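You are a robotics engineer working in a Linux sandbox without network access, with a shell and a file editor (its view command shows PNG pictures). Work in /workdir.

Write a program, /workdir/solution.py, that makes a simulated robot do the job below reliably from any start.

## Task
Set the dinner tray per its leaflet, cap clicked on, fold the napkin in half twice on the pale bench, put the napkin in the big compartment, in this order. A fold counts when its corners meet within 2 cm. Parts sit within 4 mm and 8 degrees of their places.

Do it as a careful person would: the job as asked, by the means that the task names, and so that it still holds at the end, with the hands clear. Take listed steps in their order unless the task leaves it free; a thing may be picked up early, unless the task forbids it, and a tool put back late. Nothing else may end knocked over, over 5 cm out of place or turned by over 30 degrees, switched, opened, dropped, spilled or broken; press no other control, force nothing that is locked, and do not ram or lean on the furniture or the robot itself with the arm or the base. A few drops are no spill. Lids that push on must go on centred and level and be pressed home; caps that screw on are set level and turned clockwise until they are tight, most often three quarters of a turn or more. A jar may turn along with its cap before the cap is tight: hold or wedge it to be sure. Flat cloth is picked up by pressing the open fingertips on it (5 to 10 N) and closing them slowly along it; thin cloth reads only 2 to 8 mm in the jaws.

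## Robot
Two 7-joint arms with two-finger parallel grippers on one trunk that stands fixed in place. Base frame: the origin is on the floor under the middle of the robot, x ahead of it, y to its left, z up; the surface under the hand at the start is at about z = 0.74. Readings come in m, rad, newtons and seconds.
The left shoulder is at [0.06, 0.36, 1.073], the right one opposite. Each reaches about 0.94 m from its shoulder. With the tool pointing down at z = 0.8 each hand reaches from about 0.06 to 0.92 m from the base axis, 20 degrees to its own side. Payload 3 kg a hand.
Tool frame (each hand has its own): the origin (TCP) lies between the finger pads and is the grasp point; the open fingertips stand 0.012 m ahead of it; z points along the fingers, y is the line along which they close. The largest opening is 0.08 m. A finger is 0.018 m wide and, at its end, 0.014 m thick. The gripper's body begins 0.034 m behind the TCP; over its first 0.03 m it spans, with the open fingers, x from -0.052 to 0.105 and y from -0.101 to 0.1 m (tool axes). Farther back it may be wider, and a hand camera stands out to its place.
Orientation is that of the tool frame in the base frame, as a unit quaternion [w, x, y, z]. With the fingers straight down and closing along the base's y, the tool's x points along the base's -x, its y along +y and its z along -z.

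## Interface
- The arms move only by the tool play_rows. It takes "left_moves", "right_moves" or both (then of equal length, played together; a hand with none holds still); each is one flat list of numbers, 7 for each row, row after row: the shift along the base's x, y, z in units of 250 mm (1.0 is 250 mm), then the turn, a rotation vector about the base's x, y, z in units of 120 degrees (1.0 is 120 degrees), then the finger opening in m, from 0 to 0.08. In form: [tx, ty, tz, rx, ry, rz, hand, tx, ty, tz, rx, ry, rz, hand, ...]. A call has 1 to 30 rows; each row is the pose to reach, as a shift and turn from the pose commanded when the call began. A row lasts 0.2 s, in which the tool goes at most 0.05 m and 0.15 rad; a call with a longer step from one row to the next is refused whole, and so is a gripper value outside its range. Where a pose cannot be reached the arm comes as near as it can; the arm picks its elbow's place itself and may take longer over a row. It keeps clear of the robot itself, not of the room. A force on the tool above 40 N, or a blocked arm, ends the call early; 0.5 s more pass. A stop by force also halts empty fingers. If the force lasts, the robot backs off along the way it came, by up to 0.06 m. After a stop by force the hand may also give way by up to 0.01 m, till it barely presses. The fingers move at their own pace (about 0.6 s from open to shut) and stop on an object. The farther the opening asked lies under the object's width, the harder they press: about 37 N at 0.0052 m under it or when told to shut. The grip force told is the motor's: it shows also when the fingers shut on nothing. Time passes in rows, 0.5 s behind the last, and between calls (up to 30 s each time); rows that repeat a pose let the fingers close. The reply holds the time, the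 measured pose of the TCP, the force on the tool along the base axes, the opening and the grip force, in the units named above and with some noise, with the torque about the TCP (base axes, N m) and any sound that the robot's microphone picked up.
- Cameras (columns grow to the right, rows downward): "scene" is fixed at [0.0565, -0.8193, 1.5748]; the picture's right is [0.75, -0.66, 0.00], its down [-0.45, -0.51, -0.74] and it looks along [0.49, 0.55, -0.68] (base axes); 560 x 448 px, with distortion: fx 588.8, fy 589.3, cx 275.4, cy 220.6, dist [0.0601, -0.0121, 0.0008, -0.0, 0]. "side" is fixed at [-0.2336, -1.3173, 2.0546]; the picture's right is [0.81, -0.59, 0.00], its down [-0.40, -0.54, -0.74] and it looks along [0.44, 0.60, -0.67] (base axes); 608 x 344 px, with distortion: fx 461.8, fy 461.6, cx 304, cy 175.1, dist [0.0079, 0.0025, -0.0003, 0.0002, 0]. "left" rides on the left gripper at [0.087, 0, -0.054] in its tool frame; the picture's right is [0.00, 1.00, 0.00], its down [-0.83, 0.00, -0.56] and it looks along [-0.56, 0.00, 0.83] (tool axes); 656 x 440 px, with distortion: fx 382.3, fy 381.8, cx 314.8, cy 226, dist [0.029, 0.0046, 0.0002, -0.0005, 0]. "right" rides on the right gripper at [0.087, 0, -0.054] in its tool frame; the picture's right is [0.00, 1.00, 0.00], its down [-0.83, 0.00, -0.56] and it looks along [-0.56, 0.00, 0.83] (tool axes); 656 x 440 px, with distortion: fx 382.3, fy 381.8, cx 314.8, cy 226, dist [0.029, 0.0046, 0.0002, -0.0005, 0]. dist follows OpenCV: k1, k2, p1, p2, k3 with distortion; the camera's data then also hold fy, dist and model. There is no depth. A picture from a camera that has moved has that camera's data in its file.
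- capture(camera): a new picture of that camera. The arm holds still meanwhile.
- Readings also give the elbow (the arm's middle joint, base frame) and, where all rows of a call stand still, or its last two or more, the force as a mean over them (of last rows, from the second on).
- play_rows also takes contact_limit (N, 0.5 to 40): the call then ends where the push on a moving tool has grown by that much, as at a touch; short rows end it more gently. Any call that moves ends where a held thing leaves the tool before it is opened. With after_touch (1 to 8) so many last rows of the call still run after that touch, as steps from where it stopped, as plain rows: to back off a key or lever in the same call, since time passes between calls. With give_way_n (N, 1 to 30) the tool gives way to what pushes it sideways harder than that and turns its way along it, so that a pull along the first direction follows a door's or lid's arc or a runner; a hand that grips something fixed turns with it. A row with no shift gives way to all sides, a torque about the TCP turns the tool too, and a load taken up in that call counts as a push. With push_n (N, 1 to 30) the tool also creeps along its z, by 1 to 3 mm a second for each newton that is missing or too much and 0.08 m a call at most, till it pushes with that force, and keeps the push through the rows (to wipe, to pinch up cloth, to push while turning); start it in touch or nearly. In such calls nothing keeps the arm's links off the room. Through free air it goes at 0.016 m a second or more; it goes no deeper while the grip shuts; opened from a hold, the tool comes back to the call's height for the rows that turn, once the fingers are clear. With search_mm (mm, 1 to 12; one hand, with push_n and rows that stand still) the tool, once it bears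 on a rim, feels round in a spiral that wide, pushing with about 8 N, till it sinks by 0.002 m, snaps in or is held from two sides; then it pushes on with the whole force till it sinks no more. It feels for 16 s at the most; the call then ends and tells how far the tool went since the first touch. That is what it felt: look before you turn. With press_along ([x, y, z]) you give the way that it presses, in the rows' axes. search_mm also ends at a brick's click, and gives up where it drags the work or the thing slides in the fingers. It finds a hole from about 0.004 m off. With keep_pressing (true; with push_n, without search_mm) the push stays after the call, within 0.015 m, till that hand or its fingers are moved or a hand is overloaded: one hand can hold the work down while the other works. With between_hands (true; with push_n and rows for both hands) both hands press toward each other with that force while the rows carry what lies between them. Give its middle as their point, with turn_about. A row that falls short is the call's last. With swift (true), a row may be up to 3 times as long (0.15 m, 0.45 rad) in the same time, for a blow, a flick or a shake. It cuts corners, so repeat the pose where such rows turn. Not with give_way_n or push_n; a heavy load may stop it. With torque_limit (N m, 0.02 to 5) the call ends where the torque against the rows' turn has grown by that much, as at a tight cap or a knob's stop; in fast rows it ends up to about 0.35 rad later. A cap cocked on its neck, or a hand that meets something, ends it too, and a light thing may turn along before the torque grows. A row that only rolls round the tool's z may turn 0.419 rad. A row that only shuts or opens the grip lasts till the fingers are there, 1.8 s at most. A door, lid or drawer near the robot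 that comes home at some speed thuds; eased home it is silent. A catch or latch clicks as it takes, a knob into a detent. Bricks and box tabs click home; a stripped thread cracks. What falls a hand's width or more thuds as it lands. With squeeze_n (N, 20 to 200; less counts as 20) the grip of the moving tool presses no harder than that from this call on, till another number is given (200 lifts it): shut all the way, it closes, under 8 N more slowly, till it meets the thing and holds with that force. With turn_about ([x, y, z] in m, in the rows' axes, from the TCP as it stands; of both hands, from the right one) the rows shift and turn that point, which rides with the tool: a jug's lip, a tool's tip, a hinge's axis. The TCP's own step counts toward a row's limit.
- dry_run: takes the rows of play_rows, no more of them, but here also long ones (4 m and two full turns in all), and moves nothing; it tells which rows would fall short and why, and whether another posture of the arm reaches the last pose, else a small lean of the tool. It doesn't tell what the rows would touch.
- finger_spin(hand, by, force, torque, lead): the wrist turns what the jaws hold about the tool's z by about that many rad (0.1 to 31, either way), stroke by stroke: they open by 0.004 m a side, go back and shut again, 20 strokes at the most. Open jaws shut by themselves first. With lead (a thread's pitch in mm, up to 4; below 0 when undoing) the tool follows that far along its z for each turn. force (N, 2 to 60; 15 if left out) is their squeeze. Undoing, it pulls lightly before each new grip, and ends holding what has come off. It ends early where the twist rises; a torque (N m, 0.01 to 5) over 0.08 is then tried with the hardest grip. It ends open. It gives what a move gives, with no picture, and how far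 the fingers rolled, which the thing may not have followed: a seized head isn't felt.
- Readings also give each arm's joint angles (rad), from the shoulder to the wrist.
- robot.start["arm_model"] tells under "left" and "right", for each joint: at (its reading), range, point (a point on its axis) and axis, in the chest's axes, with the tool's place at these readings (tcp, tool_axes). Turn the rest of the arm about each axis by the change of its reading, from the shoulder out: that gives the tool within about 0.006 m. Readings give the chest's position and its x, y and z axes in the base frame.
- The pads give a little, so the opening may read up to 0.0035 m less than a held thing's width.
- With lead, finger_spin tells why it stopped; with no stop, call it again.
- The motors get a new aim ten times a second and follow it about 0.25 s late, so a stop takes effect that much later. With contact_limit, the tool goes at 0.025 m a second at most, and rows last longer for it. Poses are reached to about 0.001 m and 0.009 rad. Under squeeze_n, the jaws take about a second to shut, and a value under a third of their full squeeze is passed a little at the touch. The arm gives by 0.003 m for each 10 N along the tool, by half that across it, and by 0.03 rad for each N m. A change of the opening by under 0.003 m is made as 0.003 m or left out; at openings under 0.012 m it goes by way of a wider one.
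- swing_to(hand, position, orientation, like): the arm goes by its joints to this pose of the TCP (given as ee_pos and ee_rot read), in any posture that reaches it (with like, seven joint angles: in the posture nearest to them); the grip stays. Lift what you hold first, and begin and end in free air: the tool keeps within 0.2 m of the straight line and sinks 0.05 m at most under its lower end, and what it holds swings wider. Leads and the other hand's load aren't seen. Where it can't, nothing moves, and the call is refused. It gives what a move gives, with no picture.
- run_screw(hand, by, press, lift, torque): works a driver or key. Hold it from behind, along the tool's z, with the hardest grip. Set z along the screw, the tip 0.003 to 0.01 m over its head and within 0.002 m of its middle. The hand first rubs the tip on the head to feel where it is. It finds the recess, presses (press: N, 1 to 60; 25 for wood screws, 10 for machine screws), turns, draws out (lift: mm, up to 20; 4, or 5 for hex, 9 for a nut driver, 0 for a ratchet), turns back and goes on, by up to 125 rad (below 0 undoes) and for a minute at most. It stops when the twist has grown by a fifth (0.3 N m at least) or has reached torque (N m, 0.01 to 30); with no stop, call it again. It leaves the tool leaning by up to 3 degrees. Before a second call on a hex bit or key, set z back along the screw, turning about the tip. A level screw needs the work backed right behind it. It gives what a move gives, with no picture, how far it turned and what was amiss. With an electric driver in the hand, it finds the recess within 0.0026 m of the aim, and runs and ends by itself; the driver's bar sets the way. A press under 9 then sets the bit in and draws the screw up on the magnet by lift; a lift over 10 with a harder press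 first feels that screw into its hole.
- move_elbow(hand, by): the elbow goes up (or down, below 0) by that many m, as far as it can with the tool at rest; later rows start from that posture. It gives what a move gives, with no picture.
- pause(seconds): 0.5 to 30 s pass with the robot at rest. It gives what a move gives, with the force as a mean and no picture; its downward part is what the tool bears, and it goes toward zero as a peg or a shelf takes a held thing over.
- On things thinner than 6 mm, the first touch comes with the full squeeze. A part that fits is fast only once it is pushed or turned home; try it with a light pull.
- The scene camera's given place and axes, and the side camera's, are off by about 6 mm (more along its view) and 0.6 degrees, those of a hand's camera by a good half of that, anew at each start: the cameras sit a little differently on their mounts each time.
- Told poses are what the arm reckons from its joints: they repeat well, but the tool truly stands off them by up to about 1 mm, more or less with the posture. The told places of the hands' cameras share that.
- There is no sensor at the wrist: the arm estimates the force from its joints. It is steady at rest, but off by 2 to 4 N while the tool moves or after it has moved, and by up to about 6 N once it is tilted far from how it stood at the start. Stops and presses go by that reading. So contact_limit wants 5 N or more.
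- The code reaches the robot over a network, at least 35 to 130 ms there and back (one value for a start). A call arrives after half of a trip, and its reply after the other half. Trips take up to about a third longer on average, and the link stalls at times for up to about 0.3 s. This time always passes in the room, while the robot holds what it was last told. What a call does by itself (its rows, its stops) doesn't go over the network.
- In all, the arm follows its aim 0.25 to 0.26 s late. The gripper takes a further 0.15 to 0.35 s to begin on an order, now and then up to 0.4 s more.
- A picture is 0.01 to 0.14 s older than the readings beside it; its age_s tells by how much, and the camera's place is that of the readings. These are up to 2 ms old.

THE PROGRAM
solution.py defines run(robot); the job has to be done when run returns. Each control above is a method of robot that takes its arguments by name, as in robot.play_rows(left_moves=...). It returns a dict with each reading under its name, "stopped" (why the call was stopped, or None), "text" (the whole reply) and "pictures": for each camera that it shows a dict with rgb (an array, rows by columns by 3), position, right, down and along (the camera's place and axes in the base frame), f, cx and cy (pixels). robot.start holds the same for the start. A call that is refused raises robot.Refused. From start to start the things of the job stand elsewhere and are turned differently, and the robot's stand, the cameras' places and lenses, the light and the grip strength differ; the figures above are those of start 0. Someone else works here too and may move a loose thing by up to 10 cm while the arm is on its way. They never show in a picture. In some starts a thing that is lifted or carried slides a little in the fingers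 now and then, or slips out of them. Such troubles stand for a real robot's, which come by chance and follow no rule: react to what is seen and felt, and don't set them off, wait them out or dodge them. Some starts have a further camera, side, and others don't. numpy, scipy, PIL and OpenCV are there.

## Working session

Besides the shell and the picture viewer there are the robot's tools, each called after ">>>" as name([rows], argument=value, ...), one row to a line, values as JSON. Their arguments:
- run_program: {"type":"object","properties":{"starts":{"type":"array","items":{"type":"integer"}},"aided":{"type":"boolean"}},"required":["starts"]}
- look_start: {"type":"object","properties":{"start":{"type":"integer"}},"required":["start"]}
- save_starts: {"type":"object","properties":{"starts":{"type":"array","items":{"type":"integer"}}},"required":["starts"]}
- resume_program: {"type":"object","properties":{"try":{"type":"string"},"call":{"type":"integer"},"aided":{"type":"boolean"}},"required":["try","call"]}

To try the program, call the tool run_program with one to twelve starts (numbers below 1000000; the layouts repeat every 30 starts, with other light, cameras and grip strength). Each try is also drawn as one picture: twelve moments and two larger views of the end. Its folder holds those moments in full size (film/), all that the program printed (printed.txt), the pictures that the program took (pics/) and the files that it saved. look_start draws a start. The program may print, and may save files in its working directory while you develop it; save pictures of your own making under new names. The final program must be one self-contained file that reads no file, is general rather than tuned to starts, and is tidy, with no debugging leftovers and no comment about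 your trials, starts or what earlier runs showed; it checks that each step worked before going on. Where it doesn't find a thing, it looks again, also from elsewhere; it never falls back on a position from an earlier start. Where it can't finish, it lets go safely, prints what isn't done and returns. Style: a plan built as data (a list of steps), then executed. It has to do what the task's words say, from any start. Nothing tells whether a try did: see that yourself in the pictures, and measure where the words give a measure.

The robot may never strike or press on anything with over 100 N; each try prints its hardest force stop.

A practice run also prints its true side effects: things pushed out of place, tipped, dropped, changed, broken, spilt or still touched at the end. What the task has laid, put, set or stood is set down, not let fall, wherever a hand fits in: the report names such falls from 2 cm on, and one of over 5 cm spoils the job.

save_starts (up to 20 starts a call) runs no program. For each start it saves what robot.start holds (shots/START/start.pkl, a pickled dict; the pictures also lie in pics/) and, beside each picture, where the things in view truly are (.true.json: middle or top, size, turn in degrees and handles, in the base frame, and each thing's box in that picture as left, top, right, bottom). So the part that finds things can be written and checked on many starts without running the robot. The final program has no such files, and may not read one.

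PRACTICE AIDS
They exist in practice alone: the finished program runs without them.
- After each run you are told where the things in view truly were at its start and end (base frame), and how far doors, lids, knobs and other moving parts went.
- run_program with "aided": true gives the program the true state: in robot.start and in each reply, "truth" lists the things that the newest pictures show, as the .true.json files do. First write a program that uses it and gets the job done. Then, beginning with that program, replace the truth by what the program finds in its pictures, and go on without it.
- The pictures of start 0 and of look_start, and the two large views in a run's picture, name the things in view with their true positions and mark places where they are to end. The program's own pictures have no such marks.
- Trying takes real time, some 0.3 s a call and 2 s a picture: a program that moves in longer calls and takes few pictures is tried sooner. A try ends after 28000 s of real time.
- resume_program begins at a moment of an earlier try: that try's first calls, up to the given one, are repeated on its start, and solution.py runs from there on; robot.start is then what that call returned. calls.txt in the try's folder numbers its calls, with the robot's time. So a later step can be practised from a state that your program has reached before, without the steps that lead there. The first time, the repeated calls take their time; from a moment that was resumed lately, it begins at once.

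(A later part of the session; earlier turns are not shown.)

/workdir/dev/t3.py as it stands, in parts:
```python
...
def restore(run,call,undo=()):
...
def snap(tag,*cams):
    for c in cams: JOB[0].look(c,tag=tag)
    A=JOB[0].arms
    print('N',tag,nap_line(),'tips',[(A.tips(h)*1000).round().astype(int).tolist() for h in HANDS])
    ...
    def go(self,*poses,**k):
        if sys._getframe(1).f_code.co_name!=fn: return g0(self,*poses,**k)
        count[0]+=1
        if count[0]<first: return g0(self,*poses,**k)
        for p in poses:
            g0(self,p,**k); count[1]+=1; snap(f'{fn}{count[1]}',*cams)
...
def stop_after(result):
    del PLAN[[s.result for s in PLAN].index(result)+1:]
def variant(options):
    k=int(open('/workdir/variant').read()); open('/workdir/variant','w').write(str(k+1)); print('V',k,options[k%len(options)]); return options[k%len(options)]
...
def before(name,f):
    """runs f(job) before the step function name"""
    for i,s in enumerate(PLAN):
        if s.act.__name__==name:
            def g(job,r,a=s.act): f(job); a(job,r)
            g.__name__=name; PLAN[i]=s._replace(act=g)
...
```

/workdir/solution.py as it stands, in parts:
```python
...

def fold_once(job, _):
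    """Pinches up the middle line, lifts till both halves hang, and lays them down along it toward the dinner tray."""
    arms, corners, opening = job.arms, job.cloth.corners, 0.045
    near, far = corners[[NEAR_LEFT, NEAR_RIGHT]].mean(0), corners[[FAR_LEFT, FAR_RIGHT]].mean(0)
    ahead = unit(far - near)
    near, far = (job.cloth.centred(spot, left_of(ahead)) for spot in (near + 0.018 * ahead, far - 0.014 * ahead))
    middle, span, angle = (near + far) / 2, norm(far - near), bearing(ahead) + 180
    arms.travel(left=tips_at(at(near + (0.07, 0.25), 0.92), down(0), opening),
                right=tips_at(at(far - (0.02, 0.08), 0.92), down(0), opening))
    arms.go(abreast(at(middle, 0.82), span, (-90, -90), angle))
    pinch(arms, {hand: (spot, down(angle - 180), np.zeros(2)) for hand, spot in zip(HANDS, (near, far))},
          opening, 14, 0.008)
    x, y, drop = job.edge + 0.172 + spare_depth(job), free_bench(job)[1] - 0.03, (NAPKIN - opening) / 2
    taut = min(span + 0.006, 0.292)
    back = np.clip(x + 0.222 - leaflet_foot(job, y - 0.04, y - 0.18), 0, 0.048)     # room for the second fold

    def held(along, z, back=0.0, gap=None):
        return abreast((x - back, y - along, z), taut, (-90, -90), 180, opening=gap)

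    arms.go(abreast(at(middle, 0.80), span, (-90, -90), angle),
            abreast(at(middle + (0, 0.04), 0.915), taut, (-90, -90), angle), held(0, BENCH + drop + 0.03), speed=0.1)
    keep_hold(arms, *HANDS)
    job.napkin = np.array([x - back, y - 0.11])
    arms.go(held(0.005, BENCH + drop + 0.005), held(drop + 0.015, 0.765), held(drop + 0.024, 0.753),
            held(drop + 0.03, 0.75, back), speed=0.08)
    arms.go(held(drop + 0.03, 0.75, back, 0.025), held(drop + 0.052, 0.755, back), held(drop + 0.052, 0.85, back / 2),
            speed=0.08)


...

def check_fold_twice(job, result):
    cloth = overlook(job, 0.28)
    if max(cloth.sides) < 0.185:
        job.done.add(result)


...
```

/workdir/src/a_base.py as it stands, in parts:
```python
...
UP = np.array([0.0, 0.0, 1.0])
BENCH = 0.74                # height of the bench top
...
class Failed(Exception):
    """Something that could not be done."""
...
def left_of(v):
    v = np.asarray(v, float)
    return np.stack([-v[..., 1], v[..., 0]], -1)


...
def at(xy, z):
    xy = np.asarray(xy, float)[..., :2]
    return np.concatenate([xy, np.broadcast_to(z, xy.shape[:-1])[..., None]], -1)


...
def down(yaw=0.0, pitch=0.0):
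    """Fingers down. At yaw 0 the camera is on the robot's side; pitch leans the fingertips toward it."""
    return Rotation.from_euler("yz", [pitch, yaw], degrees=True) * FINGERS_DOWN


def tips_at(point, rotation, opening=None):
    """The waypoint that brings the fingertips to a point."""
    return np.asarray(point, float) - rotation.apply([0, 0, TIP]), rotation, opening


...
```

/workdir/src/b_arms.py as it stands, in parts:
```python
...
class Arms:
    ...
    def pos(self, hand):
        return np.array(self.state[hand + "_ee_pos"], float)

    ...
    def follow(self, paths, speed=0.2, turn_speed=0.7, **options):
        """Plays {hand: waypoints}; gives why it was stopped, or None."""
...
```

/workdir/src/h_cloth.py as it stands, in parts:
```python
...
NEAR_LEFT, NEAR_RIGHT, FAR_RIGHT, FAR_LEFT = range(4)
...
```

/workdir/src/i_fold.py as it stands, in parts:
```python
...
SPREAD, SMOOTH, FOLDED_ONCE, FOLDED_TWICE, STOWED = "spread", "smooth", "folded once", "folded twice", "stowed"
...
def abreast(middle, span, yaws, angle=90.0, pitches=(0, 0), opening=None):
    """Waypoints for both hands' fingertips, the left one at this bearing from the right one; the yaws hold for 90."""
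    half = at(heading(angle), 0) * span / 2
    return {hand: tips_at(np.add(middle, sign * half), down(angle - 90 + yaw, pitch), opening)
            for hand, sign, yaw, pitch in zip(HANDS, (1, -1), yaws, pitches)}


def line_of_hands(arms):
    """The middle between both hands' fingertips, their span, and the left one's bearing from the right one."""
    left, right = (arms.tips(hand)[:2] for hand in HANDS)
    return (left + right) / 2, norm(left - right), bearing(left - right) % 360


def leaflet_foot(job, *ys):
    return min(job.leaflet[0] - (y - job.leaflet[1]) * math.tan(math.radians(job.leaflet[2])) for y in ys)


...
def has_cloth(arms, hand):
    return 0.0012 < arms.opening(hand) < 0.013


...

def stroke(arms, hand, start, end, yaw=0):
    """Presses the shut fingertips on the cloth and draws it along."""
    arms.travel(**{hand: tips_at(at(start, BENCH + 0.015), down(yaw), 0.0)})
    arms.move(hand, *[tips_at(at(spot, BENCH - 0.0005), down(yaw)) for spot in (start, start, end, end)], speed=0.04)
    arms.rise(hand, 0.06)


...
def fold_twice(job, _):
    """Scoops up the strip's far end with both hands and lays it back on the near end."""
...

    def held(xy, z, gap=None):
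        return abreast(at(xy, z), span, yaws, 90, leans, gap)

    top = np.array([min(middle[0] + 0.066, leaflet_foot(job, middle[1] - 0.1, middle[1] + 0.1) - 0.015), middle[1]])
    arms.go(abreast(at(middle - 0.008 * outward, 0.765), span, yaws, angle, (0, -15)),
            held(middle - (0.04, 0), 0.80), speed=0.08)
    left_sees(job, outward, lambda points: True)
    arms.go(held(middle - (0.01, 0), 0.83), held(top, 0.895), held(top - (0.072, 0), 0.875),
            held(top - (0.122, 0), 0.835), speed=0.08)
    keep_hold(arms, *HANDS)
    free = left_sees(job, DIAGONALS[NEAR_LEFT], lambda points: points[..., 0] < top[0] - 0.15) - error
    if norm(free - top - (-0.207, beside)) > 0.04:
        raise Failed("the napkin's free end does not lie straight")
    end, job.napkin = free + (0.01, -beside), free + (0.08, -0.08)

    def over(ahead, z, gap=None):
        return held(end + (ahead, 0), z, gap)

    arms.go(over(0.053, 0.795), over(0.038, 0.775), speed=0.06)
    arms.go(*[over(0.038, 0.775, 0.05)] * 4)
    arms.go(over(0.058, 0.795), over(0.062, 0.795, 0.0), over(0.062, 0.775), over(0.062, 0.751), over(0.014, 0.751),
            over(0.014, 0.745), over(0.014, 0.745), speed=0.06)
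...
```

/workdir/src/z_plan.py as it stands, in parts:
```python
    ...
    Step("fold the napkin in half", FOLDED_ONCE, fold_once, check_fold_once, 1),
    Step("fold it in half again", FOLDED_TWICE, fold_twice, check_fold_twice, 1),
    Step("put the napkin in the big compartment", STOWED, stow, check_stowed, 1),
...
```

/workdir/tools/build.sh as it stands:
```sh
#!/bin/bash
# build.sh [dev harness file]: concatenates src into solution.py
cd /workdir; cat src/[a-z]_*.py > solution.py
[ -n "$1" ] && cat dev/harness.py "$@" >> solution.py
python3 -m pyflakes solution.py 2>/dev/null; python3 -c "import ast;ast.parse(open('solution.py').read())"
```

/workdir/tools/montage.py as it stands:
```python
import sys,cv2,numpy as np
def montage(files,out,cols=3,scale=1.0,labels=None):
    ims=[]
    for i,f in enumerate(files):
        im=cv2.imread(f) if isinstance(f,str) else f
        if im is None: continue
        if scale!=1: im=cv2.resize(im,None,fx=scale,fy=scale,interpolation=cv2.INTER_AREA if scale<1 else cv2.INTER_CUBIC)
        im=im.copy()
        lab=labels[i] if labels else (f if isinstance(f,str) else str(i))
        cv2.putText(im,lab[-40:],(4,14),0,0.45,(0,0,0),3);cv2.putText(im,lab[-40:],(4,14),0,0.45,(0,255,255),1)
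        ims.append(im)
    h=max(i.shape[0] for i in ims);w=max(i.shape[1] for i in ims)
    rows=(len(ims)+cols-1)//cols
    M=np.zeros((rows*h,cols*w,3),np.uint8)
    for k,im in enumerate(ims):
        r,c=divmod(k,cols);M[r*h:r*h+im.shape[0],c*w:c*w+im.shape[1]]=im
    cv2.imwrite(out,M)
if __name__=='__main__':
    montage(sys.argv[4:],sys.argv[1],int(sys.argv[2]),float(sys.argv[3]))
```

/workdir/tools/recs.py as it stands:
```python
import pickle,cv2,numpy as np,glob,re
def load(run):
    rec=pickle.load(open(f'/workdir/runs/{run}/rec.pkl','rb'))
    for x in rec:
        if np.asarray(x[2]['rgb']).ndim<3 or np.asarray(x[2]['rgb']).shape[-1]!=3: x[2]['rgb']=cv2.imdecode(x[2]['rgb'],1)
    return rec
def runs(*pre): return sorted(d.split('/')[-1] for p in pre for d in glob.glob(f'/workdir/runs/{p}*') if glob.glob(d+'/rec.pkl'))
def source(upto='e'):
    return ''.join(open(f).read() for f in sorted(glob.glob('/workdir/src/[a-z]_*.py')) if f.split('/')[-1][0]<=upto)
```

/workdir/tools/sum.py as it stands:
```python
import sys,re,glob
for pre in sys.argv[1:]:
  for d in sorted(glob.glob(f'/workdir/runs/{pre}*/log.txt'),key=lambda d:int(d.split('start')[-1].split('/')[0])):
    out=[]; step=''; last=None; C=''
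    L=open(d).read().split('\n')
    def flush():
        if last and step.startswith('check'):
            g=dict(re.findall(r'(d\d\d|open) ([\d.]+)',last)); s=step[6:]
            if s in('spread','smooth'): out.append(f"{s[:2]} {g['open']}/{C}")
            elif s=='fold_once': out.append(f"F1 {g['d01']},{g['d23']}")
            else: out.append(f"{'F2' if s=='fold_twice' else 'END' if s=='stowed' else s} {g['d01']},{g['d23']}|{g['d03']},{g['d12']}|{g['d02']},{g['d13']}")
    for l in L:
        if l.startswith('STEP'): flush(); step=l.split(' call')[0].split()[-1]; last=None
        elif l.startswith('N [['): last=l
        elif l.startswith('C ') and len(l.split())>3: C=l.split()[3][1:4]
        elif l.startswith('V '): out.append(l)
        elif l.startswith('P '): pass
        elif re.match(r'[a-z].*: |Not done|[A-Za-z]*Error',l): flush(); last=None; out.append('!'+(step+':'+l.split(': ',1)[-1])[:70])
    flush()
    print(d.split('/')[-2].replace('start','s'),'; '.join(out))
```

```bash
cd /workdir && python3 - <<'E'
s=open('runs/088_start9/solution.py').read()
i=s.index('def fold_once')
j=s.index('def check_fold_twice')
print(s[i:j])
E
python3 tools/sum.py 081 088 089 090; cat tools/vec.py; cat dev/harness.py
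```

```text
def fold_once(job, _):
    """Pinches up the middle line, lifts till both halves hang, and lays them down along it toward the dinner tray."""
    arms, corners, opening = job.arms, job.cloth.corners, 0.045
    near, far = corners[[NEAR_LEFT, NEAR_RIGHT]].mean(0), corners[[FAR_LEFT, FAR_RIGHT]].mean(0)
    ahead = unit(far - near)
    near, far = near + 0.018 * ahead, far - 0.014 * ahead
    middle, span, angle = (near + far) / 2, norm(far - near), bearing(ahead) + 180
    arms.travel(left=tips_at(at(near + (0.07, 0.25), 0.92), down(0), opening),
                right=tips_at(at(far - (0.02, 0.08), 0.92), down(0), opening))
    arms.go(abreast(at(middle, 0.82), span, (-90, -90), angle))
    pinch(arms, {hand: (spot, down(angle - 180), np.zeros(2)) for hand, spot in zip(HANDS, (near, far))},
          opening, 14, 0.008)
    x, y, drop = job.edge + 0.172, free_bench(job)[1] - 0.03, (NAPKIN - opening) / 2
    taut = min(span + 0.006, 0.292)
    back = np.clip(x + 0.222 - leaflet_foot(job, y - 0.04, y - 0.18), 0, 0.048)     # room for the second fold

    def held(along, z, back=0.0, gap=None):
        return abreast((x - back, y - along, z), taut, (-90, -90), 180, opening=gap)

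    arms.go(abreast(at(middle, 0.80), span, (-90, -90), angle),
            abreast(at(middle + (0, 0.04), 0.915), taut, (-90, -90), angle), held(0, BENCH + drop + 0.03), speed=0.1)
    keep_hold(arms, *HANDS)
    job.napkin = np.array([x - back, y - 0.11])
    arms.go(held(0.005, BENCH + drop + 0.005), held(drop + 0.015, 0.765), held(drop + 0.024, 0.753),
            held(drop + 0.03, 0.75, back), speed=0.08)
    arms.go(held(drop + 0.03, 0.75, back, 0.025), held(drop + 0.052, 0.755, back), held(drop + 0.052, 0.85, back / 2),
            speed=0.08)


def check_fold_once(job, result):
    cloth = overlook(job, 0.38)
    if cloth.side(FAR_LEFT, FAR_RIGHT) < 0.175:
        job.done.add(result)


def left_sees(job, way, within):
    """The napkin's outermost point this way, as the left camera shows it from where it is."""
    return Cloth(job.look("left"), lambda points: on_bench(job)(points) & within(points)).outermost(way)


def fold_twice(job, _):
    """Scoops up the strip's far end with both hands and lays it back on the near end."""
    arms, corners, bite = job.arms, job.cloth.corners, 0.042
    outward = unit(corners[[FAR_LEFT, FAR_RIGHT]].mean(0) - corners[[NEAR_LEFT, NEAR_RIGHT]].mean(0))
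    across, angle, opening = left_of(outward), bearing(outward) + 90, bite + 0.012
    spots = [corners[corner] + shift * across + (opening / 2 - bite) * outward
             for corner, shift in ((FAR_LEFT, -0.017), (FAR_RIGHT, 0.016))]
    middle, span, yaws, leans = np.mean(spots, 0), norm(spots[0] - spots[1]), (-90, 90), (-14, -14)
    arms.travel(**abreast(at(middle - (0.03, 0), 0.92), 0.3, yaws, angle, (0, -15), opening))
    arms.go(abreast(at(middle, 0.835), span + 0.01, yaws, angle, leans))
    error = left_sees(job, placed(DIAGONALS[FAR_LEFT], (0, 0, angle - 90)), lambda points: True) - corners[FAR_LEFT]
    pinch(arms, {"left": (spots[0], down(angle - 180), outward), "right": (spots[1], down(angle, -15), outward)},
          opening, tilts=(1.3, 3.0))
    middle, span, angle = line_of_hands(arms)
    beside = corners[FAR_LEFT][1] - middle[1]

    def held(xy, z, gap=None):
        return abreast(at(xy, z), span, yaws, 90, leans, gap)

    top = np.array([min(middle[0] + 0.066, leaflet_foot(job, middle[1] - 0.1, middle[1] + 0.1) - 0.015), middle[1]])
    arms.go(abreast(at(middle, 0.77), span, yaws, angle, (0, -15)), held(middle, 0.82), held(top, 0.895),
            held(top - (0.072, 0), 0.875), held(top - (0.122, 0), 0.835), speed=0.08)
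    keep_hold(arms, *HANDS)
    free = left_sees(job, DIAGONALS[NEAR_LEFT], lambda points: points[..., 0] < top[0] - 0.15) - error
    if norm(free - top - (-0.207, beside)) > 0.04:
        raise Failed("the napkin's free end does not lie straight")
    end, job.napkin = free - (0, beside), free + (0.08, -0.08)

    def over(ahead, z, gap=None):
        return held(end + (ahead, 0), z, gap)

    arms.go(over(0.053, 0.795), over(0.038, 0.775), speed=0.06)
    arms.go(*[over(0.038, 0.775, 0.05)] * 4)
    arms.go(over(0.058, 0.795), over(0.062, 0.795, 0.0), over(0.062, 0.775), over(0.062, 0.751), over(0.014, 0.751),
            over(0.014, 0.745), over(0.014, 0.745), speed=0.06)
    arms.go(over(0.014, 0.83, 0.05), speed=0.1)



081_s94 sp 0.94/.89; sm 1.0/.94; F1 33,24; F2 34,15|39,18|31,9; END 41,20|25,37|17,17
088_s2 sp 0.92/.86; sm 0.97/.92; F1 17,10; F2 16,4|9,17|9,20; END 14,5|7,13|9,17
088_s9 sp 0.94/.88; sm 0.98/.91; !check_fold_once:it found no way there; nothing moved; !check_fold_once:fold the napkin in half; fold it in half again; put th
088_s10 sp 0.93/.87; sm 1.0/.93; F1 15,6; F2 11,6|17,18|17,21; END 11,3|21,20|19,23
088_s12 sp 0.9/.85; sm 0.98/.92; F1 38,12; F2 33,18|14,28|17,30; END 29,23|15,30|22,24
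088_s13 sp 0.95/.89; sm 1.0/.94; F1 11,6; F2 11,11|17,17|13,22; END 10,3|21,19|19,22
088_s14 sp 0.92/.87; sm 0.99/.92; F1 11,10; F2 10,9|16,19|19,20; END 6,8|17,18|18,19
089_s9 sp 0.87/.81; sm 0.95/.88; sm 0.95/.86; !check_smooth:smooth the napkin; fold the napkin in half; fold it in ha
089_s12 !spread:stopped in row 3 (right hand): the held thing left the tool; th; !check_spread:the napkin is nowhere to be seen; !check_spread:spread the napkin on the bench; smooth the napkin; fold t
089_s20 sp 0.84/.79; sm 0.93/.87; sm 0.99/.93; F1 9,7; F2 8,177|14,166|172,16; END 5,178|20,169|171,23
090_s9 sp 0.94/.88; sm 0.98/.93; sm 0.99/.90; sm 0.99/.92; sm 0.99/.93; !check_smooth:smooth the napkin; fold the napkin in half; fold it in ha
090_s12 !spread:stopped in row 3 (right hand): the held thing left the tool; th; !check_spread:the napkin is nowhere to be seen; !spread:the napkin is nowhere to be seen; !check_spread:the napkin is nowhere to be seen; !check_spread:spread the napkin on the bench; smooth the napkin; fold t
090_s17 sp 0.9/.84; sm 0.95/.90; !smooth:stopped in row 10 (right hand): the force on the tool passed it; sm 0.99/.92; sm 0.95/.89; sm 0.98/.92; !check_smooth:smooth the napkin; fold the napkin in half; fold it in ha
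090_s18 sp 0.93/.88; sm 0.98/.92; sm 1.0/.94; F1 9,8; F2 6,11|16,18|15,21; END 4,11|18,16|14,20
090_s19 sp 0.82/.78; !smooth:stopped in row 10 (right hand): the force on the tool passed it; sm 0.9/.84; !smooth:stopped in row 10 (right hand): the force on the tool passed it; sm 0.93/.87; !smooth:stopped in row 10 (right hand): the force on the tool passed it; sm 0.94/.88; sm 0.97/.91; !check_smooth:smooth the napkin; fold the napkin in half; fold it in ha
090_s21 sp 0.93/.86; sm 1.0/.93; F1 9,8; F2 10,169|53,197|207,46; END 6,175|55,212|218,49
import sys,re,glob
import numpy as np
for pre in sys.argv[1:]:
  for d in sorted(glob.glob(f'/workdir/runs/{pre}*/log.txt'),key=lambda d:int(d.split('start')[-1].split('/')[0])):
    out={}; step=''
    for l in open(d):
        if l.startswith('STEP'): step=l.split(' call')[0].split()[-1]
        elif l.startswith('N [[') and step in('check_fold_once','check_fold_twice','check_stowed'):
            C=np.array(eval(l.split()[1])); out[step[6:]]=str((C[1:]-C[0]).tolist() if step!='check_fold_once' else [(C[1]-C[0]).tolist(),(C[2]-C[3]).tolist()]).replace(' ','')
    print(d.split('/')[-2].replace('start','s'),*out.values())

# ================= dev harness
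import sys,pickle,time,os,traceback
sys.path.insert(0,'/workdir/dev')
from dbg import Spy, quiet, start_no
REC=[]; SPY=[None]
def truth(name):
    return [t for t in SPY[0].truth or [] if t['name']==name]
_look=Job.look
def _rec_look(self,hand,waypoint=None,tag=None):
    v=_look(self,hand,waypoint); r=SPY[0]; f=sys._getframe(1)
    tag=tag or f.f_code.co_name
    pic=dict(r.pic['pictures'][hand]); pic['rgb']=cv2.imencode('.png',np.asarray(pic['rgb']))[1]
    REC.append((tag,hand,pic,r.pic.get('truth'),dict({k:v for k,v in r.last.items() if k.startswith(('left','right'))},call=r.n,mount=self.mount[hand],cast=self.cast[hand])))
    print('LOOK',len(REC)-1,tag,hand)
    v.truth=r.pic.get('truth'); v.index=len(REC)-1
    return v
Job.look=_rec_look
def harness(body):
    def run(robot):
        quiet(); SPY[0]=Spy(robot)
        try: body(SPY[0])
        except Exception: print(traceback.format_exc())
        finally: pickle.dump(REC,open('rec.pkl','wb'))
    return run
def preset(n):
    """marks the first n seats as done after the survey"""
    s0=globals()['survey']
    def s(job):
        job.tray=None
        s0(job)
        for st in PLAN[1:1+n]: job.offsets[st.result]=np.zeros(2); job.done.add(st.result); job.loose[st.result.part]=[]
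    globals()['survey']=s
```

```bash
cd /workdir && for d in runs/081_start94 runs/088_start{2,10,12,13,14} runs/089_start20 runs/090_start{18,21}; do echo $d; awk '/STEP.*check_fold_once/{f=1} /STEP.*check_fold_twice/{f=0} f' $d/log.txt | grep -E '^(C overlook|C see|N |P )' | head -5 | cut -c1-150; done
```

```text
runs/081_start94
C overlook True 0.494 [[331, -81], [311, -250], [633, -278], [650, -135]] [170, 323, 144, 324]
N [[312,-109,741],[334,-86,748],[650,-139,741],[629,-128,742]] open 0.52 d01 33 d23 24 d03 318 d12 320 d02 339 d13 298
N [[312,-109,741],[334,-86,748],[650,-139,741],[629,-128,742]] open 0.52 d01 33 d23 24 d03 318 d12 320 d02 339 d13 298
P [('left', 0.0024, 35.6), ('right', 0.0109, 36.0)]
N [[451,-121,741],[474,-98,748],[546,-130,829],[545,-122,844]] open 0.27 d01 33 d23 17 d03 139 d12 113 d02 130 d13 122
runs/088_start2
C overlook True 0.462 [[297, -92], [297, -253], [616, -250], [601, -89]] [161, 319, 161, 304]
N [[282,-92,734],[286,-108,739],[604,-98,741],[599,-89,742]] open 0.51 d01 17 d23 10 d03 317 d12 318 d02 322 d13 314
N [[282,-92,734],[286,-108,739],[604,-98,741],[599,-89,742]] open 0.51 d01 17 d23 10 d03 317 d12 318 d02 322 d13 314
P [('left', 0.0052, 5.7), ('right', 0.0082, 34.1)]
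N [[432,-64,741],[436,-80,741],[513,-101,832],[514,-91,833]] open 0.27 d01 16 d23 10 d03 126 d12 121 d02 127 d13 121
runs/088_start10
C overlook True 0.477 [[298, -89], [307, -248], [638, -245], [621, -84]] [160, 331, 163, 323]
N [[300,-91,751],[309,-97,741],[621,-89,741],[620,-83,742]] open 0.51 d01 15 d23 6 d03 320 d12 312 d02 321 d13 311
N [[300,-91,751],[309,-97,741],[621,-89,741],[620,-83,742]] open 0.51 d01 15 d23 6 d03 320 d12 312 d02 321 d13 311
P [('left', 0.005, 4.8), ('right', 0.0034, 27.0)]
N [[454,-71,751],[460,-77,741],[534,-92,830],[535,-85,834]] open 0.26 d01 13 d23 8 d03 117 d12 117 d02 114 d13 120
runs/088_start12
C overlook True 0.434 [[297, -101], [298, -257], [596, -247], [580, -88]] [155, 298, 159, 284]
N [[286,-102,715],[292,-139,718],[578,-100,741],[579,-88,742]] open 0.5 d01 38 d23 12 d03 295 d12 290 d02 293 d13 292
N [[286,-102,715],[292,-139,718],[578,-100,741],[579,-88,742]] open 0.5 d01 38 d23 12 d03 295 d12 290 d02 293 d13 292
P [('left', 0.0057, 7.4), ('right', 0.004, 10.3)]
N [[412,-72,741],[407,-105,741],[492,-106,833],[492,-100,833]] open 0.27 d01 33 d23 6 d03 125 d12 125 d02 127 d13 125
runs/088_start13
C overlook True 0.480 [[304, -83], [311, -245], [641, -244], [626, -83]] [163, 330, 162, 323]
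N [[303,-83,741],[309,-92,741],[625,-88,741],[623,-82,742]] open 0.51 d01 11 d23 6 d03 320 d12 316 d02 322 d13 314
N [[303,-83,741],[309,-92,741],[625,-88,741],[623,-82,742]] open 0.51 d01 11 d23 6 d03 320 d12 316 d02 322 d13 314
P [('left', 0.0032, 42.1), ('right', 0.004, 12.7)]
N [[455,-65,741],[459,-76,742],[536,-90,832],[537,-84,835]] open 0.25 d01 12 d23 7 d03 126 d12 119 d02 124 d13 122
runs/088_start14
C overlook True 0.476 [[304, -89], [312, -250], [641, -247], [625, -88]] [162, 329, 160, 321]
N [[305,-89,741],[309,-99,741],[630,-95,741],[624,-87,742]] open 0.52 d01 11 d23 10 d03 319 d12 321 d02 325 d13 315
N [[305,-89,741],[309,-99,741],[630,-95,741],[624,-87,742]] open 0.52 d01 11 d23 10 d03 319 d12 321 d02 325 d13 315
P [('left', 0.0056, 4.7), ('right', 0.0124, 23.7)]
N [[452,-75,741],[456,-84,741],[538,-99,832],[538,-90,833]] open 0.25 d01 10 d23 9 d03 127 d12 123 d02 127 d13 123
runs/089_start20
C overlook True 0.475 [[369, -42], [376, -202], [707, -204], [694, -44]] [160, 331, 161, 325]
N [[369,-46,747],[373,-52,741],[690,-51,741],[690,-44,742]] open 0.51 d01 9 d23 7 d03 321 d12 317 d02 321 d13 317
N [[369,-46,747],[373,-52,741],[690,-51,741],[690,-44,742]] open 0.51 d01 9 d23 7 d03 321 d12 317 d02 321 d13 317
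P [('left', 0.0083, 14.5), ('right', 0.003, 37.8)]
N [[526,-31,747],[529,-37,741],[651,-183,769],[604,-60,850]] open 0.26 d01 9 d23 155 d03 132 d12 192 d02 198 d13 134
runs/090_start18
C overlook True 0.476 [[319, -109], [321, -267], [651, -267], [637, -107]] [158, 330, 161, 319]
N [[318,-108,741],[325,-113,741],[639,-112,741],[636,-105,742]] open 0.51 d01 9 d23 8 d03 318 d12 314 d02 321 d13 311
N [[318,-108,741],[325,-113,741],[639,-112,741],[636,-105,742]] open 0.51 d01 9 d23 8 d03 318 d12 314 d02 321 d13 311
P [('left', 0.0051, 4.1), ('right', 0.009, 31.8)]
N [[323,-109,741],[329,-114,741],[565,-114,793],[565,-118,817]] open 0.39 d01 8 d23 24 d03 254 d12 242 d02 248 d13 248
runs/090_start21
C overlook True 0.475 [[320, -93], [326, -251], [657, -254], [643, -94]] [159, 331, 160, 323]
N [[321,-93,741],[327,-100,741],[644,-101,741],[642,-93,742]] open 0.51 d01 9 d23 8 d03 321 d12 317 d02 323 d13 315
N [[321,-93,741],[327,-100,741],[644,-101,741],[642,-93,742]] open 0.51 d01 9 d23 8 d03 321 d12 317 d02 323 d13 315
P [('left', 0.0112, 34.0), ('right', 0.008, 35.3)]
N [[327,-94,741],[332,-101,741],[624,-125,741],[575,-92,811]] open 0.43 d01 9 d23 92 d03 258 d12 293 d02 299 d13 253
```

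```bash
cd /workdir && grep STEP runs/090_start21/log.txt runs/089_start20/log.txt | grep -i twice; cat > dev/x.py <<'E'
restore('090_start21',78)
V=variant([((1.3,3.0),12),((1.9,3.6),12),((0.8,2.5),12),((1.6,3.3),18)])
_p=pinch
def pinch(arms,grips,opening,push=12,step=.004,tilts=(0,0)):
    _p(arms,grips,opening,V[1],step,V[0]); snap('pinched','left')
_ls=left_sees; _n=[0]
def left_sees(*a):
    r=_ls(*a); _n[0]+=1
    if _n[0]==2: snap('lifted'); raise KeyError
    return r
E
echo 0 > variant; sed -n 1,200p runs/090_start21/calls.txt | sed -n 70,90p | cut -c1-80
```

```text
runs/090_start21/log.txt:STEP fold it in half again fold_twice call 74
runs/090_start21/log.txt:STEP fold it in half again check_fold_twice call 89
runs/089_start20/log.txt:STEP fold it in half again fold_twice call 90
runs/089_start20/log.txt:STEP fold it in half again check_fold_twice call 103
70 165.1 s play_rows
71 167.5 s play_rows
72 171.3 s play_rows
73 173.7 s play_rows
74 173.7 s capture
75 177.9 s play_rows
76 179.4 s play_rows
77 179.5 s capture
78 181.0 s play_rows
79 182.0 s play_rows
80 187.1 s play_rows
81 188.2 s play_rows
82 190.0 s play_rows
83 190.1 s capture
84 194.9 s play_rows
85 195.0 s capture
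86 197.3 s play_rows
87 198.7 s play_rows
88 202.2 s play_rows
89 203.8 s play_rows
90 207.4 s play_rows
```

```bash
cd /workdir && sed -i "s/restore('090_start21',78)/restore('090_start21',74)/" dev/x.py && tools/build.sh dev/t2.py dev/t3.py dev/x.py
```

```text
(no output)
```

>>> resume_program(try="090_start21", call=74, aided=true)

```text
start 21: the program ran to its end; ended at 190 s after 10 calls; force stops 0; side effects: dn napkin is still touched; picture: runs/091_start21/film.png
truly, at the start (base frame, m): tea cup middle [0.455, 0.18, 0.78], turned -96.0 degrees; dipping dish middle [0.446, 0.098, 0.757], turned -96.0 degrees; vinegar flask middle [0.438, 0.023, 0.779], turned -96.0 degrees; tea cup lid middle [0.529, 0.132, 0.758], turned -96.0 degrees; walnut chopstick middle [0.358, 0.11, 0.759], turned -96.0 degrees; walnut chopstick middle [0.392, 0.106, 0.759], turned -96.0 degrees; flask cap middle [0.519, 0.042, 0.754], turned -96.0 degrees; napkin middle [0.672, 0.265, 0.757], its own corners [[0.613, 0.327, 0.741], [0.594, 0.187, 0.741], [0.751, 0.199, 0.741], [0.734, 0.344, 0.741]], 25% lying open; pale bench top [0.696, -0.25, 0.74], turned -90.0 degrees; big compartment top [0.576, -0.525, 0.745], turned -90.0 degrees; grey prep tray middle [0.45, 0.1, 0.748], turned -96.0 degrees; dinner tray leaflet middle [0.814, -0.276, 0.873], turned -89.0 degrees; bamboo peg middle [0.509, 0.525, 0.791], turned -90.0 degrees; bamboo peg middle [0.465, 0.525, 0.791], turned -90.0 degrees; bamboo peg middle [0.553, 0.525, 0.791], turned -90.0 degrees; bamboo peg middle [0.597, 0.525, 0.791], turned -90.0 degrees
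truly, at the end (base frame, m): tea cup middle [0.455, 0.18, 0.78], turned -96.0 degrees; dipping dish middle [0.446, 0.098, 0.757], turned -96.0 degrees; vinegar flask middle [0.438, 0.023, 0.779], turned -96.0 degrees; tea cup lid middle [0.529, 0.132, 0.758], turned -96.0 degrees; walnut chopstick middle [0.358, 0.11, 0.759], turned -96.0 degrees; walnut chopstick middle [0.392, 0.106, 0.759], turned -96.0 degrees; flask cap middle [0.519, 0.042, 0.754], turned -96.0 degrees; napkin middle [0.481, -0.172, 0.755], its own corners [[0.326, -0.094, 0.741], [0.332, -0.101, 0.741], [0.57, -0.102, 0.793], [0.57, -0.106, 0.816]], 39% lying open; pale bench top [0.696, -0.25, 0.74], turned -90.0 degrees; big compartment top [0.576, -0.525, 0.745], turned -90.0 degrees; dinner tray leaflet middle [0.814, -0.276, 0.873], turned -89.0 degrees; grey prep tray middle [0.45, 0.1, 0.748], turned -96.0 degrees; dinner tray middle [0.521, -0.525, 0.748], turned -90.0 degrees
V 0 ((1.3, 3.0), 12)
```

```bash
cd /workdir && grep -E '^(P|N pinched|N lifted)' runs/091_start21/log.txt; cat dev/dbg.py | head -50
```

```text
P [('left', 0.0044, 9.1), ('right', 0.009, 32.6)]
N pinched [[326,-94,741],[332,-101,741],[604,-102,741],[605,-110,761]] open 0.45 d01 9 d23 22 d03 280 d12 272 d02 278 d13 274 tips [[602, -117, 742], [616, -240, 744]]
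N lifted [[326,-94,741],[332,-101,741],[570,-102,793],[571,-106,816]] open 0.39 d01 9 d23 23 d03 257 d12 244 d02 250 d13 251 tips [[570, -116, 799], [569, -241, 801]]
import sys,time,json,os,pickle
sys.path.insert(0,'/workdir/dev'); sys.path.insert(0,'/workdir/tools')
import numpy as np, cv2
from base import *
np.set_printoptions(precision=4,suppress=True,linewidth=200)
class Spy:
    """logs calls"""
    def __init__(s,robot,verbose=True):
        s._r=robot; s.start=robot.start; s.Refused=robot.Refused; s.n=0; s.truth=robot.start.get('truth'); s.verbose=verbose; s.t0=time.time(); s.last=robot.start
    def __getattr__(s,name):
        f=getattr(s._r,name)
        def g(**k):
            t=time.time()
            try: r=f(**k)
            except s.Refused as e:
                print('  REFUSED',name,e); raise
            s.n+=1
            if r.get('truth'): s.truth=r['truth']
            if 'left_ee_pos' in r: s.last=r
            if name=='capture': s.pic=r
            if s.verbose:
                opts={a:b for a,b in k.items() if not a.endswith('_moves')}
                msg=f"  #{s.n} {name} {opts} rt={time.time()-t:.1f}"
                if 'left_ee_pos' in r and name!='capture':
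                    msg+=f" t={r['time']}"
                    for h in HANDS:
                        if h+'_moves' in k or name!='play_rows':
                            msg+=f" | {h[0]}[{len(k.get(h+'_moves',[]))//7}] {r[h+'_ee_pos']} F{r[h+'_contact_force']} o={r[h+'_opening']} g={r[h+'_grasp_force']}"
                    extra=[l for l in r['text'].split('\n') if not l.startswith(('time','left_','right_','chest','left joints','right joints'))]
                    if extra: msg+=' || '+' / '.join(extra).replace('the force on the tool changed by as much as was asked; the commanded pose now lies on the row\'s line, as far along as the tool got','touch').replace('out of reach, approached as far as the arm can','SHORT')
                elif name=='dry_run': msg+=r['text'].replace('\n',' / ')
                print(msg,flush=True)
            return r
        return g
    def thing(s,name):
        for t in s.truth or []:
            if t['name']==name: return t
def topview(v,x0,x1,y0,y1,z,res=0.001):
    X,Y=np.meshgrid(np.arange(x1,x0,-res),np.arange(y1,y0,-res),indexing='ij')
    uv=v.project(np.stack([X,Y,0*X+z],-1)).astype(np.float32)
    return cv2.remap(v.rgb,uv[...,0],uv[...,1],cv2.INTER_LINEAR)
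def load_view(path):
    d=json.load(open(path[:-4]+'.json')); d['rgb']=cv2.imread(path)[...,::-1].copy(); return View(d)
D=math.radians
def start_no(): return int(os.getcwd().split('start')[-1].split('_')[0])
def look_pose(xy,height,yaw=0.0,pitch=D(34),z0=0.74):
    R=down(yaw,pitch)
    along=R.apply([-0.5626,0,0.8267])
    cam=at(xy,z0)-along*height/abs(along[2])
    return cam-R.apply([0.087,0,-0.054]),R
```

```bash
cd /workdir && grep -E '^C left sees' runs/090_start21/log.txt runs/090_start18/log.txt runs/091_start21/log.txt; cat tools/show.py; python3 tools/show.py 3 0.6 "090_start21:left_sees" "091_start21:pinched|left_sees"
```

```text
runs/090_start21/log.txt:C left sees [ 0.6476 -0.0904]
runs/090_start21/log.txt:C left sees [ 0.6384 -0.1291]
runs/090_start21/log.txt:C left sees [ 0.4782 -0.0743]
runs/090_start18/log.txt:C left sees [ 0.6343 -0.1029]
runs/090_start18/log.txt:C left sees [ 0.5804 -0.1735]
runs/090_start18/log.txt:C left sees [ 0.4634 -0.0851]
runs/091_start21/log.txt:C left sees [ 0.6484 -0.0903]
runs/091_start21/log.txt:C left sees [ 0.5935 -0.1662]
import sys,pickle; sys.path.insert(0,'/workdir/tools')
from recs import *
from montage import montage
exec(source('z'))
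# show.py cols scale run:tag ...
ims=[];labs=[]
for a in sys.argv[3:]:
    r,rx=a.split(':')
    for i,x in enumerate(load(r)):
        if re.fullmatch(rx,x[0]) or re.fullmatch(rx,str(i)):
            im=np.asarray(x[2]['rgb'])[...,::-1].astype(float); im=np.clip(im*235/np.percentile(im,99),0,255).astype(np.uint8).copy()
            v=View(x[2],x[4].get('mount',np.zeros(6)))
            for t in x[3] or []:
                if t['name']=='napkin':
                    for k,p in enumerate(v.project(np.array(t['own_corners']))):
                        p=tuple(int(c) for c in p); cv2.circle(im,p,3,(255,0,255),-1); cv2.putText(im,str(k),(p[0]+4,p[1]-4+12*(k%2)),0,.55,(200,0,0),2)
            ims.append(im); labs.append(r.replace('start','s')+f' {i} '+x[0])
montage(ims,'/workdir/view/out.png',int(sys.argv[1]),float(sys.argv[2]),labs)
```

View /workdir/view/out.png

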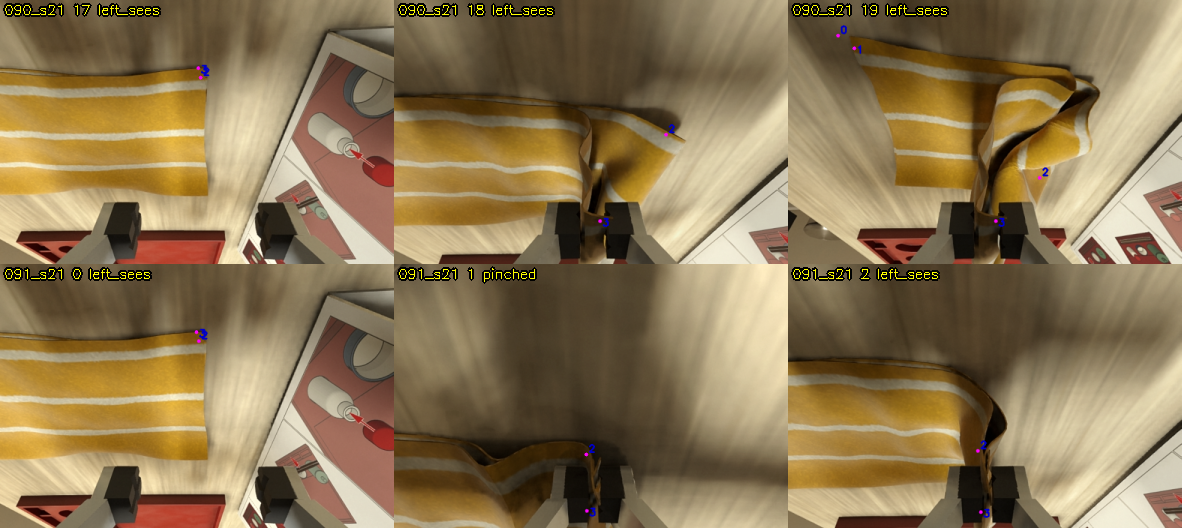

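```bash
cd /workdir && python3 - <<'E'
import re
p='src/i_fold.py'; s=open(p).read()
i=s.index('def pinch('); j=s.index('def stroke(')
s=s[:i]+'''def jaws_at(grips, opening, gap, z, tilt=0.0):
    """Waypoints for the hands of grips, {hand: (spot, rotation, outward)}, as they shut from an opening to a gap.

    Given an outward way, the inner finger stays and the outer one, tilted down on the bench, scoops up the edge."""
    return {hand: tips_at(at(spot - np.multiply(outward, opening - max(gap, 0.003)) / 2, z),
                          Rotation.from_rotvec(at(left_of(outward), 0) * tilt, degrees=True) * rotation, gap)
            for hand, (spot, rotation, outward) in grips.items()}


def pinch(arms, grips, opening, push=12, step=0.004, tilts=(0, 0)):
    """Presses the open fingers on the cloth and shuts them."""
    def poses(gap, z=BENCH + 0.0062):
        return jaws_at(grips, opening, gap, z, np.interp(gap, (0.012, opening), tilts[::-1]))

    for _ in range(2):
        arms.go(poses(opening, BENCH + 0.05), poses(opening, BENCH + 0.025), squeeze_n=200)
        arms.go(poses(opening), speed=0.06)
        rows = [poses(gap) for gap in np.r_[[opening] * 6, np.arange(opening - step, 0.0119, -step), 0.006, 0, 0, 0]]
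        arms.follow({hand: [row[hand] for row in rows] for hand in grips}, push_n=push, press_along=[0, 0, -1])
        arms.follow({hand: [(None, None, 0.0), (arms.pos(hand) + 0.008 * UP,)] for hand in grips}, speed=0.06)
        grips = {hand: grip for hand, grip in grips.items() if not has_cloth(arms, hand)}
        if not grips:
            return
    raise Failed("the fingers did not get hold of the napkin")


def release(arms, grips, opening, z):
    """Undoes a scoop with the fingertips at this height, so that the edge unrolls outward."""
    gaps = np.r_[0, np.arange(0.014, opening, 0.008), opening]
    arms.go(*[jaws_at(grips, opening, gap, z) for gap in gaps], jaws_at(grips, opening, opening, z + 0.05), speed=0.06)


'''+s[j:]
old=s[s.index('    pinch(arms, {"left": (spots[0], down(angle - 180)'):s.index('    arms.go(held(middle - (0.01, 0), 0.83)')]
new='''    grips = {"left": (spots[0], down(angle - 180), outward), "right": (spots[1], down(angle, -15), outward)}
    pinch(arms, grips, opening, *SCOOP)
    middle, span, angle = line_of_hands(arms)
    beside = corners[FAR_LEFT][1] - middle[1]

    def held(xy, z, gap=None):
        return abreast(at(xy, z), span, yaws, 90, leans, gap)

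    top = np.array([min(middle[0] + 0.066, leaflet_foot(job, middle[1] - 0.1, middle[1] + 0.1) - 0.015), middle[1]])
    raised = abreast(at(middle - 0.008 * outward, 0.765), span, yaws, angle, (0, -15))
    arms.go(raised, held(middle - (0.04, 0), 0.80), speed=0.08)
    if (left_sees(job, outward, lambda points: True) - middle) @ outward > 0.005 or TEST:
        arms.go(raised, speed=0.08)
        release(arms, grips, opening, BENCH + 0.008)
        raise Failed("a layer of the napkin stayed on the bench")
'''
s=s.replace(old,new)
s=s.replace('free + (0.01, -beside)','free + (0.02, -beside)')
s=s.replace('def fold_twice(','SCOOP, TEST = (12, 0.004, (1.3, 3.0)), False\n\n\ndef fold_twice(')
open(p,'w').write(s)
p='src/z_plan.py'; s=open(p).read()
s=s.replace('check_fold_twice, 1)','check_fold_twice, 4)'); open(p,'w').write(s)
E
cat > dev/x.py <<'E'
restore('090_start21',74); TEST=True
stop_after(FOLDED_TWICE)
VS=[(12,.004,(1.9,3.6)),(18,.004,(1.6,3.3)),(18,.004,(2.2,4.0)),(12,.004,(1.3,3.0))]
def nxt(job):
    global SCOOP
    SCOOP=variant(VS)
before('fold_twice',nxt)
_p=pinch
def pinch(*a,**k): _p(*a,**k); snap('pinched','left')
E
echo 0 > variant; tools/build.sh dev/t2.py dev/t3.py dev/x.py
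```

```text
(no output)
```

>>> resume_program(try="090_start21", call=74, aided=true)

```text
start 21: the program ran to its end; ended at 275 s after 60 calls; force stops 0; side effects: none; picture: runs/092_start21/film.png
truly, at the start (base frame, m): tea cup middle [0.455, 0.18, 0.78], turned -96.0 degrees; dipping dish middle [0.446, 0.098, 0.757], turned -96.0 degrees; vinegar flask middle [0.438, 0.023, 0.779], turned -96.0 degrees; tea cup lid middle [0.529, 0.132, 0.758], turned -96.0 degrees; walnut chopstick middle [0.358, 0.11, 0.759], turned -96.0 degrees; walnut chopstick middle [0.392, 0.106, 0.759], turned -96.0 degrees; flask cap middle [0.519, 0.042, 0.754], turned -96.0 degrees; napkin middle [0.672, 0.265, 0.757], its own corners [[0.613, 0.327, 0.741], [0.594, 0.187, 0.741], [0.751, 0.199, 0.741], [0.734, 0.344, 0.741]], 25% lying open; pale bench top [0.696, -0.25, 0.74], turned -90.0 degrees; big compartment top [0.576, -0.525, 0.745], turned -90.0 degrees; grey prep tray middle [0.45, 0.1, 0.748], turned -96.0 degrees; dinner tray leaflet middle [0.814, -0.276, 0.873], turned -89.0 degrees; bamboo peg middle [0.509, 0.525, 0.791], turned -90.0 degrees; bamboo peg middle [0.465, 0.525, 0.791], turned -90.0 degrees; bamboo peg middle [0.553, 0.525, 0.791], turned -90.0 degrees; bamboo peg middle [0.597, 0.525, 0.791], turned -90.0 degrees
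truly, at the end (base frame, m): tea cup middle [0.455, 0.18, 0.78], turned -96.0 degrees; dipping dish middle [0.446, 0.098, 0.757], turned -96.0 degrees; vinegar flask middle [0.438, 0.023, 0.779], turned -96.0 degrees; tea cup lid middle [0.529, 0.132, 0.758], turned -96.0 degrees; walnut chopstick middle [0.358, 0.11, 0.759], turned -96.0 degrees; walnut chopstick middle [0.392, 0.106, 0.759], turned -96.0 degrees; flask cap middle [0.519, 0.042, 0.754], turned -96.0 degrees; napkin middle [0.493, -0.171, 0.742], its own corners [[0.328, -0.093, 0.741], [0.333, -0.1, 0.741], [0.637, -0.097, 0.741], [0.638, -0.101, 0.755]], 50% lying open; pale bench top [0.696, -0.25, 0.74], turned -90.0 degrees; big compartment top [0.576, -0.525, 0.745], turned -90.0 degrees; bamboo peg middle [0.465, 0.525, 0.791], turned -90.0 degrees; bamboo peg middle [0.509, 0.525, 0.791], turned -90.0 degrees; bamboo peg middle [0.553, 0.525, 0.791], turned -90.0 degrees; dinner tray leaflet middle [0.814, -0.276, 0.873], turned -89.0 degrees; grey prep tray middle [0.45, 0.1, 0.748], turned -96.0 degrees; bamboo peg middle [0.597, 0.525, 0.791], turned -90.0 degrees
```

```bash
cd /workdir && grep -E '^(V|P|N |C left sees|[a-z])' runs/092_start21/log.txt | sed -E 's/ open .* d02 [0-9]+ d13 [0-9]+//' | cut -c1-130;  python3 tools/show.py 4 0.45 "092_start21:pinched|see_napkin"
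```

```text
V 0 (12, 0.004, (1.9, 3.6))
N [[321,-93,741],[327,-100,741],[644,-101,741],[642,-93,742]]
C left sees [ 0.6481 -0.0906]
P [('left', 0.0054, 8.8), ('right', 0.0048, 5.9)]
N pinched [[329,-93,741],[334,-100,741],[604,-103,743],[605,-109,761]] tips [[603, -117, 743], [617, -240, 745]]
N [[328,-93,741],[334,-100,741],[571,-103,794],[570,-105,815]]
C left sees [ 0.5947 -0.1546]
fold it in half again: a layer of the napkin stayed on the bench
N [[328,-93,741],[333,-100,741],[637,-97,741],[638,-101,755]]
N [[328,-93,741],[333,-100,741],[637,-97,741],[638,-101,755]]
V 1 (18, 0.004, (1.6, 3.3))
N [[328,-93,741],[333,-100,741],[637,-97,741],[638,-101,755]]
C left sees [ 0.6423 -0.0917]
fold it in half again: the left arm fell short
N [[328,-93,741],[333,-100,741],[637,-97,741],[638,-101,755]]
N [[328,-93,741],[333,-100,741],[637,-97,741],[638,-101,755]]
V 2 (18, 0.004, (2.2, 4.0))
N [[328,-93,741],[333,-100,741],[637,-97,741],[638,-101,755]]
C left sees [ 0.6424 -0.0927]
fold it in half again: the left arm fell short
N [[328,-93,741],[333,-100,741],[637,-97,741],[638,-101,755]]
N [[328,-93,741],[333,-100,741],[637,-97,741],[638,-101,755]]
V 3 (12, 0.004, (1.3, 3.0))
N [[328,-93,741],[333,-100,741],[637,-97,741],[638,-101,755]]
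C left sees [ 0.6428 -0.0925]
fold it in half again: the left arm fell short
N [[328,-93,741],[333,-100,741],[637,-97,741],[638,-101,755]]
N [[328,-93,741],[333,-100,741],[637,-97,741],[638,-101,755]]
```

View /workdir/view/out.png

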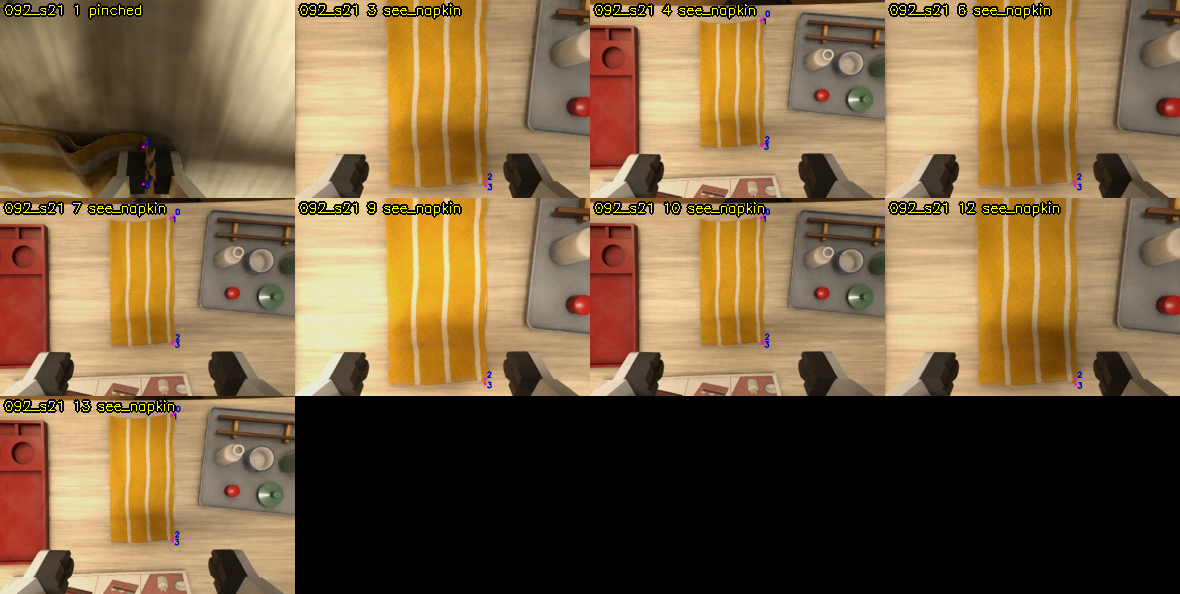

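```bash
cd /workdir && grep -E -A7 '^V [01]' runs/092_start21/log.txt | grep -v '^N' | cut -c1-330; grep '^C overlook' runs/092_start21/log.txt | head -2
```

```text
V 0 (12, 0.004, (1.9, 3.6))
  #1 play_rows {} rt=2.7 t=177.9 | l[17] [0.6057, -0.0285, 0.932] F[-0.8, -1.2, 0.1] o=0.054 g=0.1 | r[17] [0.604, -0.3316, 0.9316] F[1.3, -1.6, 1.6] o=0.0538 g=0.0
  #2 play_rows {} rt=1.1 t=179.5 | l[4] [0.6354, -0.1075, 0.8466] F[0.5, -0.4, -1.2] o=0.054 g=0.0 | r[4] [0.6358, -0.2483, 0.8469] F[0.8, -0.8, 1.2] o=0.0538 g=0.1
  #3 capture {'camera': 'left'} rt=1.1
LOOK 0 left_sees left
C g False 0.276 [[511, -92], [412, -264], [660, -271], [648, -91]] [198, 248, 180, 137]
C left sees [ 0.6481 -0.0906]
--
V 1 (18, 0.004, (1.6, 3.3))
  #22 play_rows {} rt=4.2 t=213.6 | l[17] [0.5983, -0.0285, 0.9314] F[-0.5, -1.2, -0.9] o=0.054 g=0.1 | r[17] [0.5955, -0.3319, 0.9306] F[1.7, -0.3, 1.0] o=0.0538 g=0.2
  #23 play_rows {} rt=1.3 t=214.9 | l[4] [0.6269, -0.1111, 0.8479] F[-0.9, -0.8, -0.4] o=0.054 g=0.0 | r[4] [0.6259, -0.245, 0.8473] F[0.5, -1.4, 0.8] o=0.0538 g=0.1
  #24 capture {'camera': 'left'} rt=1.1
LOOK 5 left_sees left
C g False 0.264 [[506, -89], [407, -263], [642, -260], [642, -92]] [200, 236, 168, 136]
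C left sees [ 0.6423 -0.0917]
C overlook False 0.439 [[352, -91], [350, -253], [643, -253], [644, -96]] [161, 293, 157, 292]
C overlook True 0.457 [[328, -93], [333, -251], [643, -251], [641, -98]] [158, 310, 153, 313]
```

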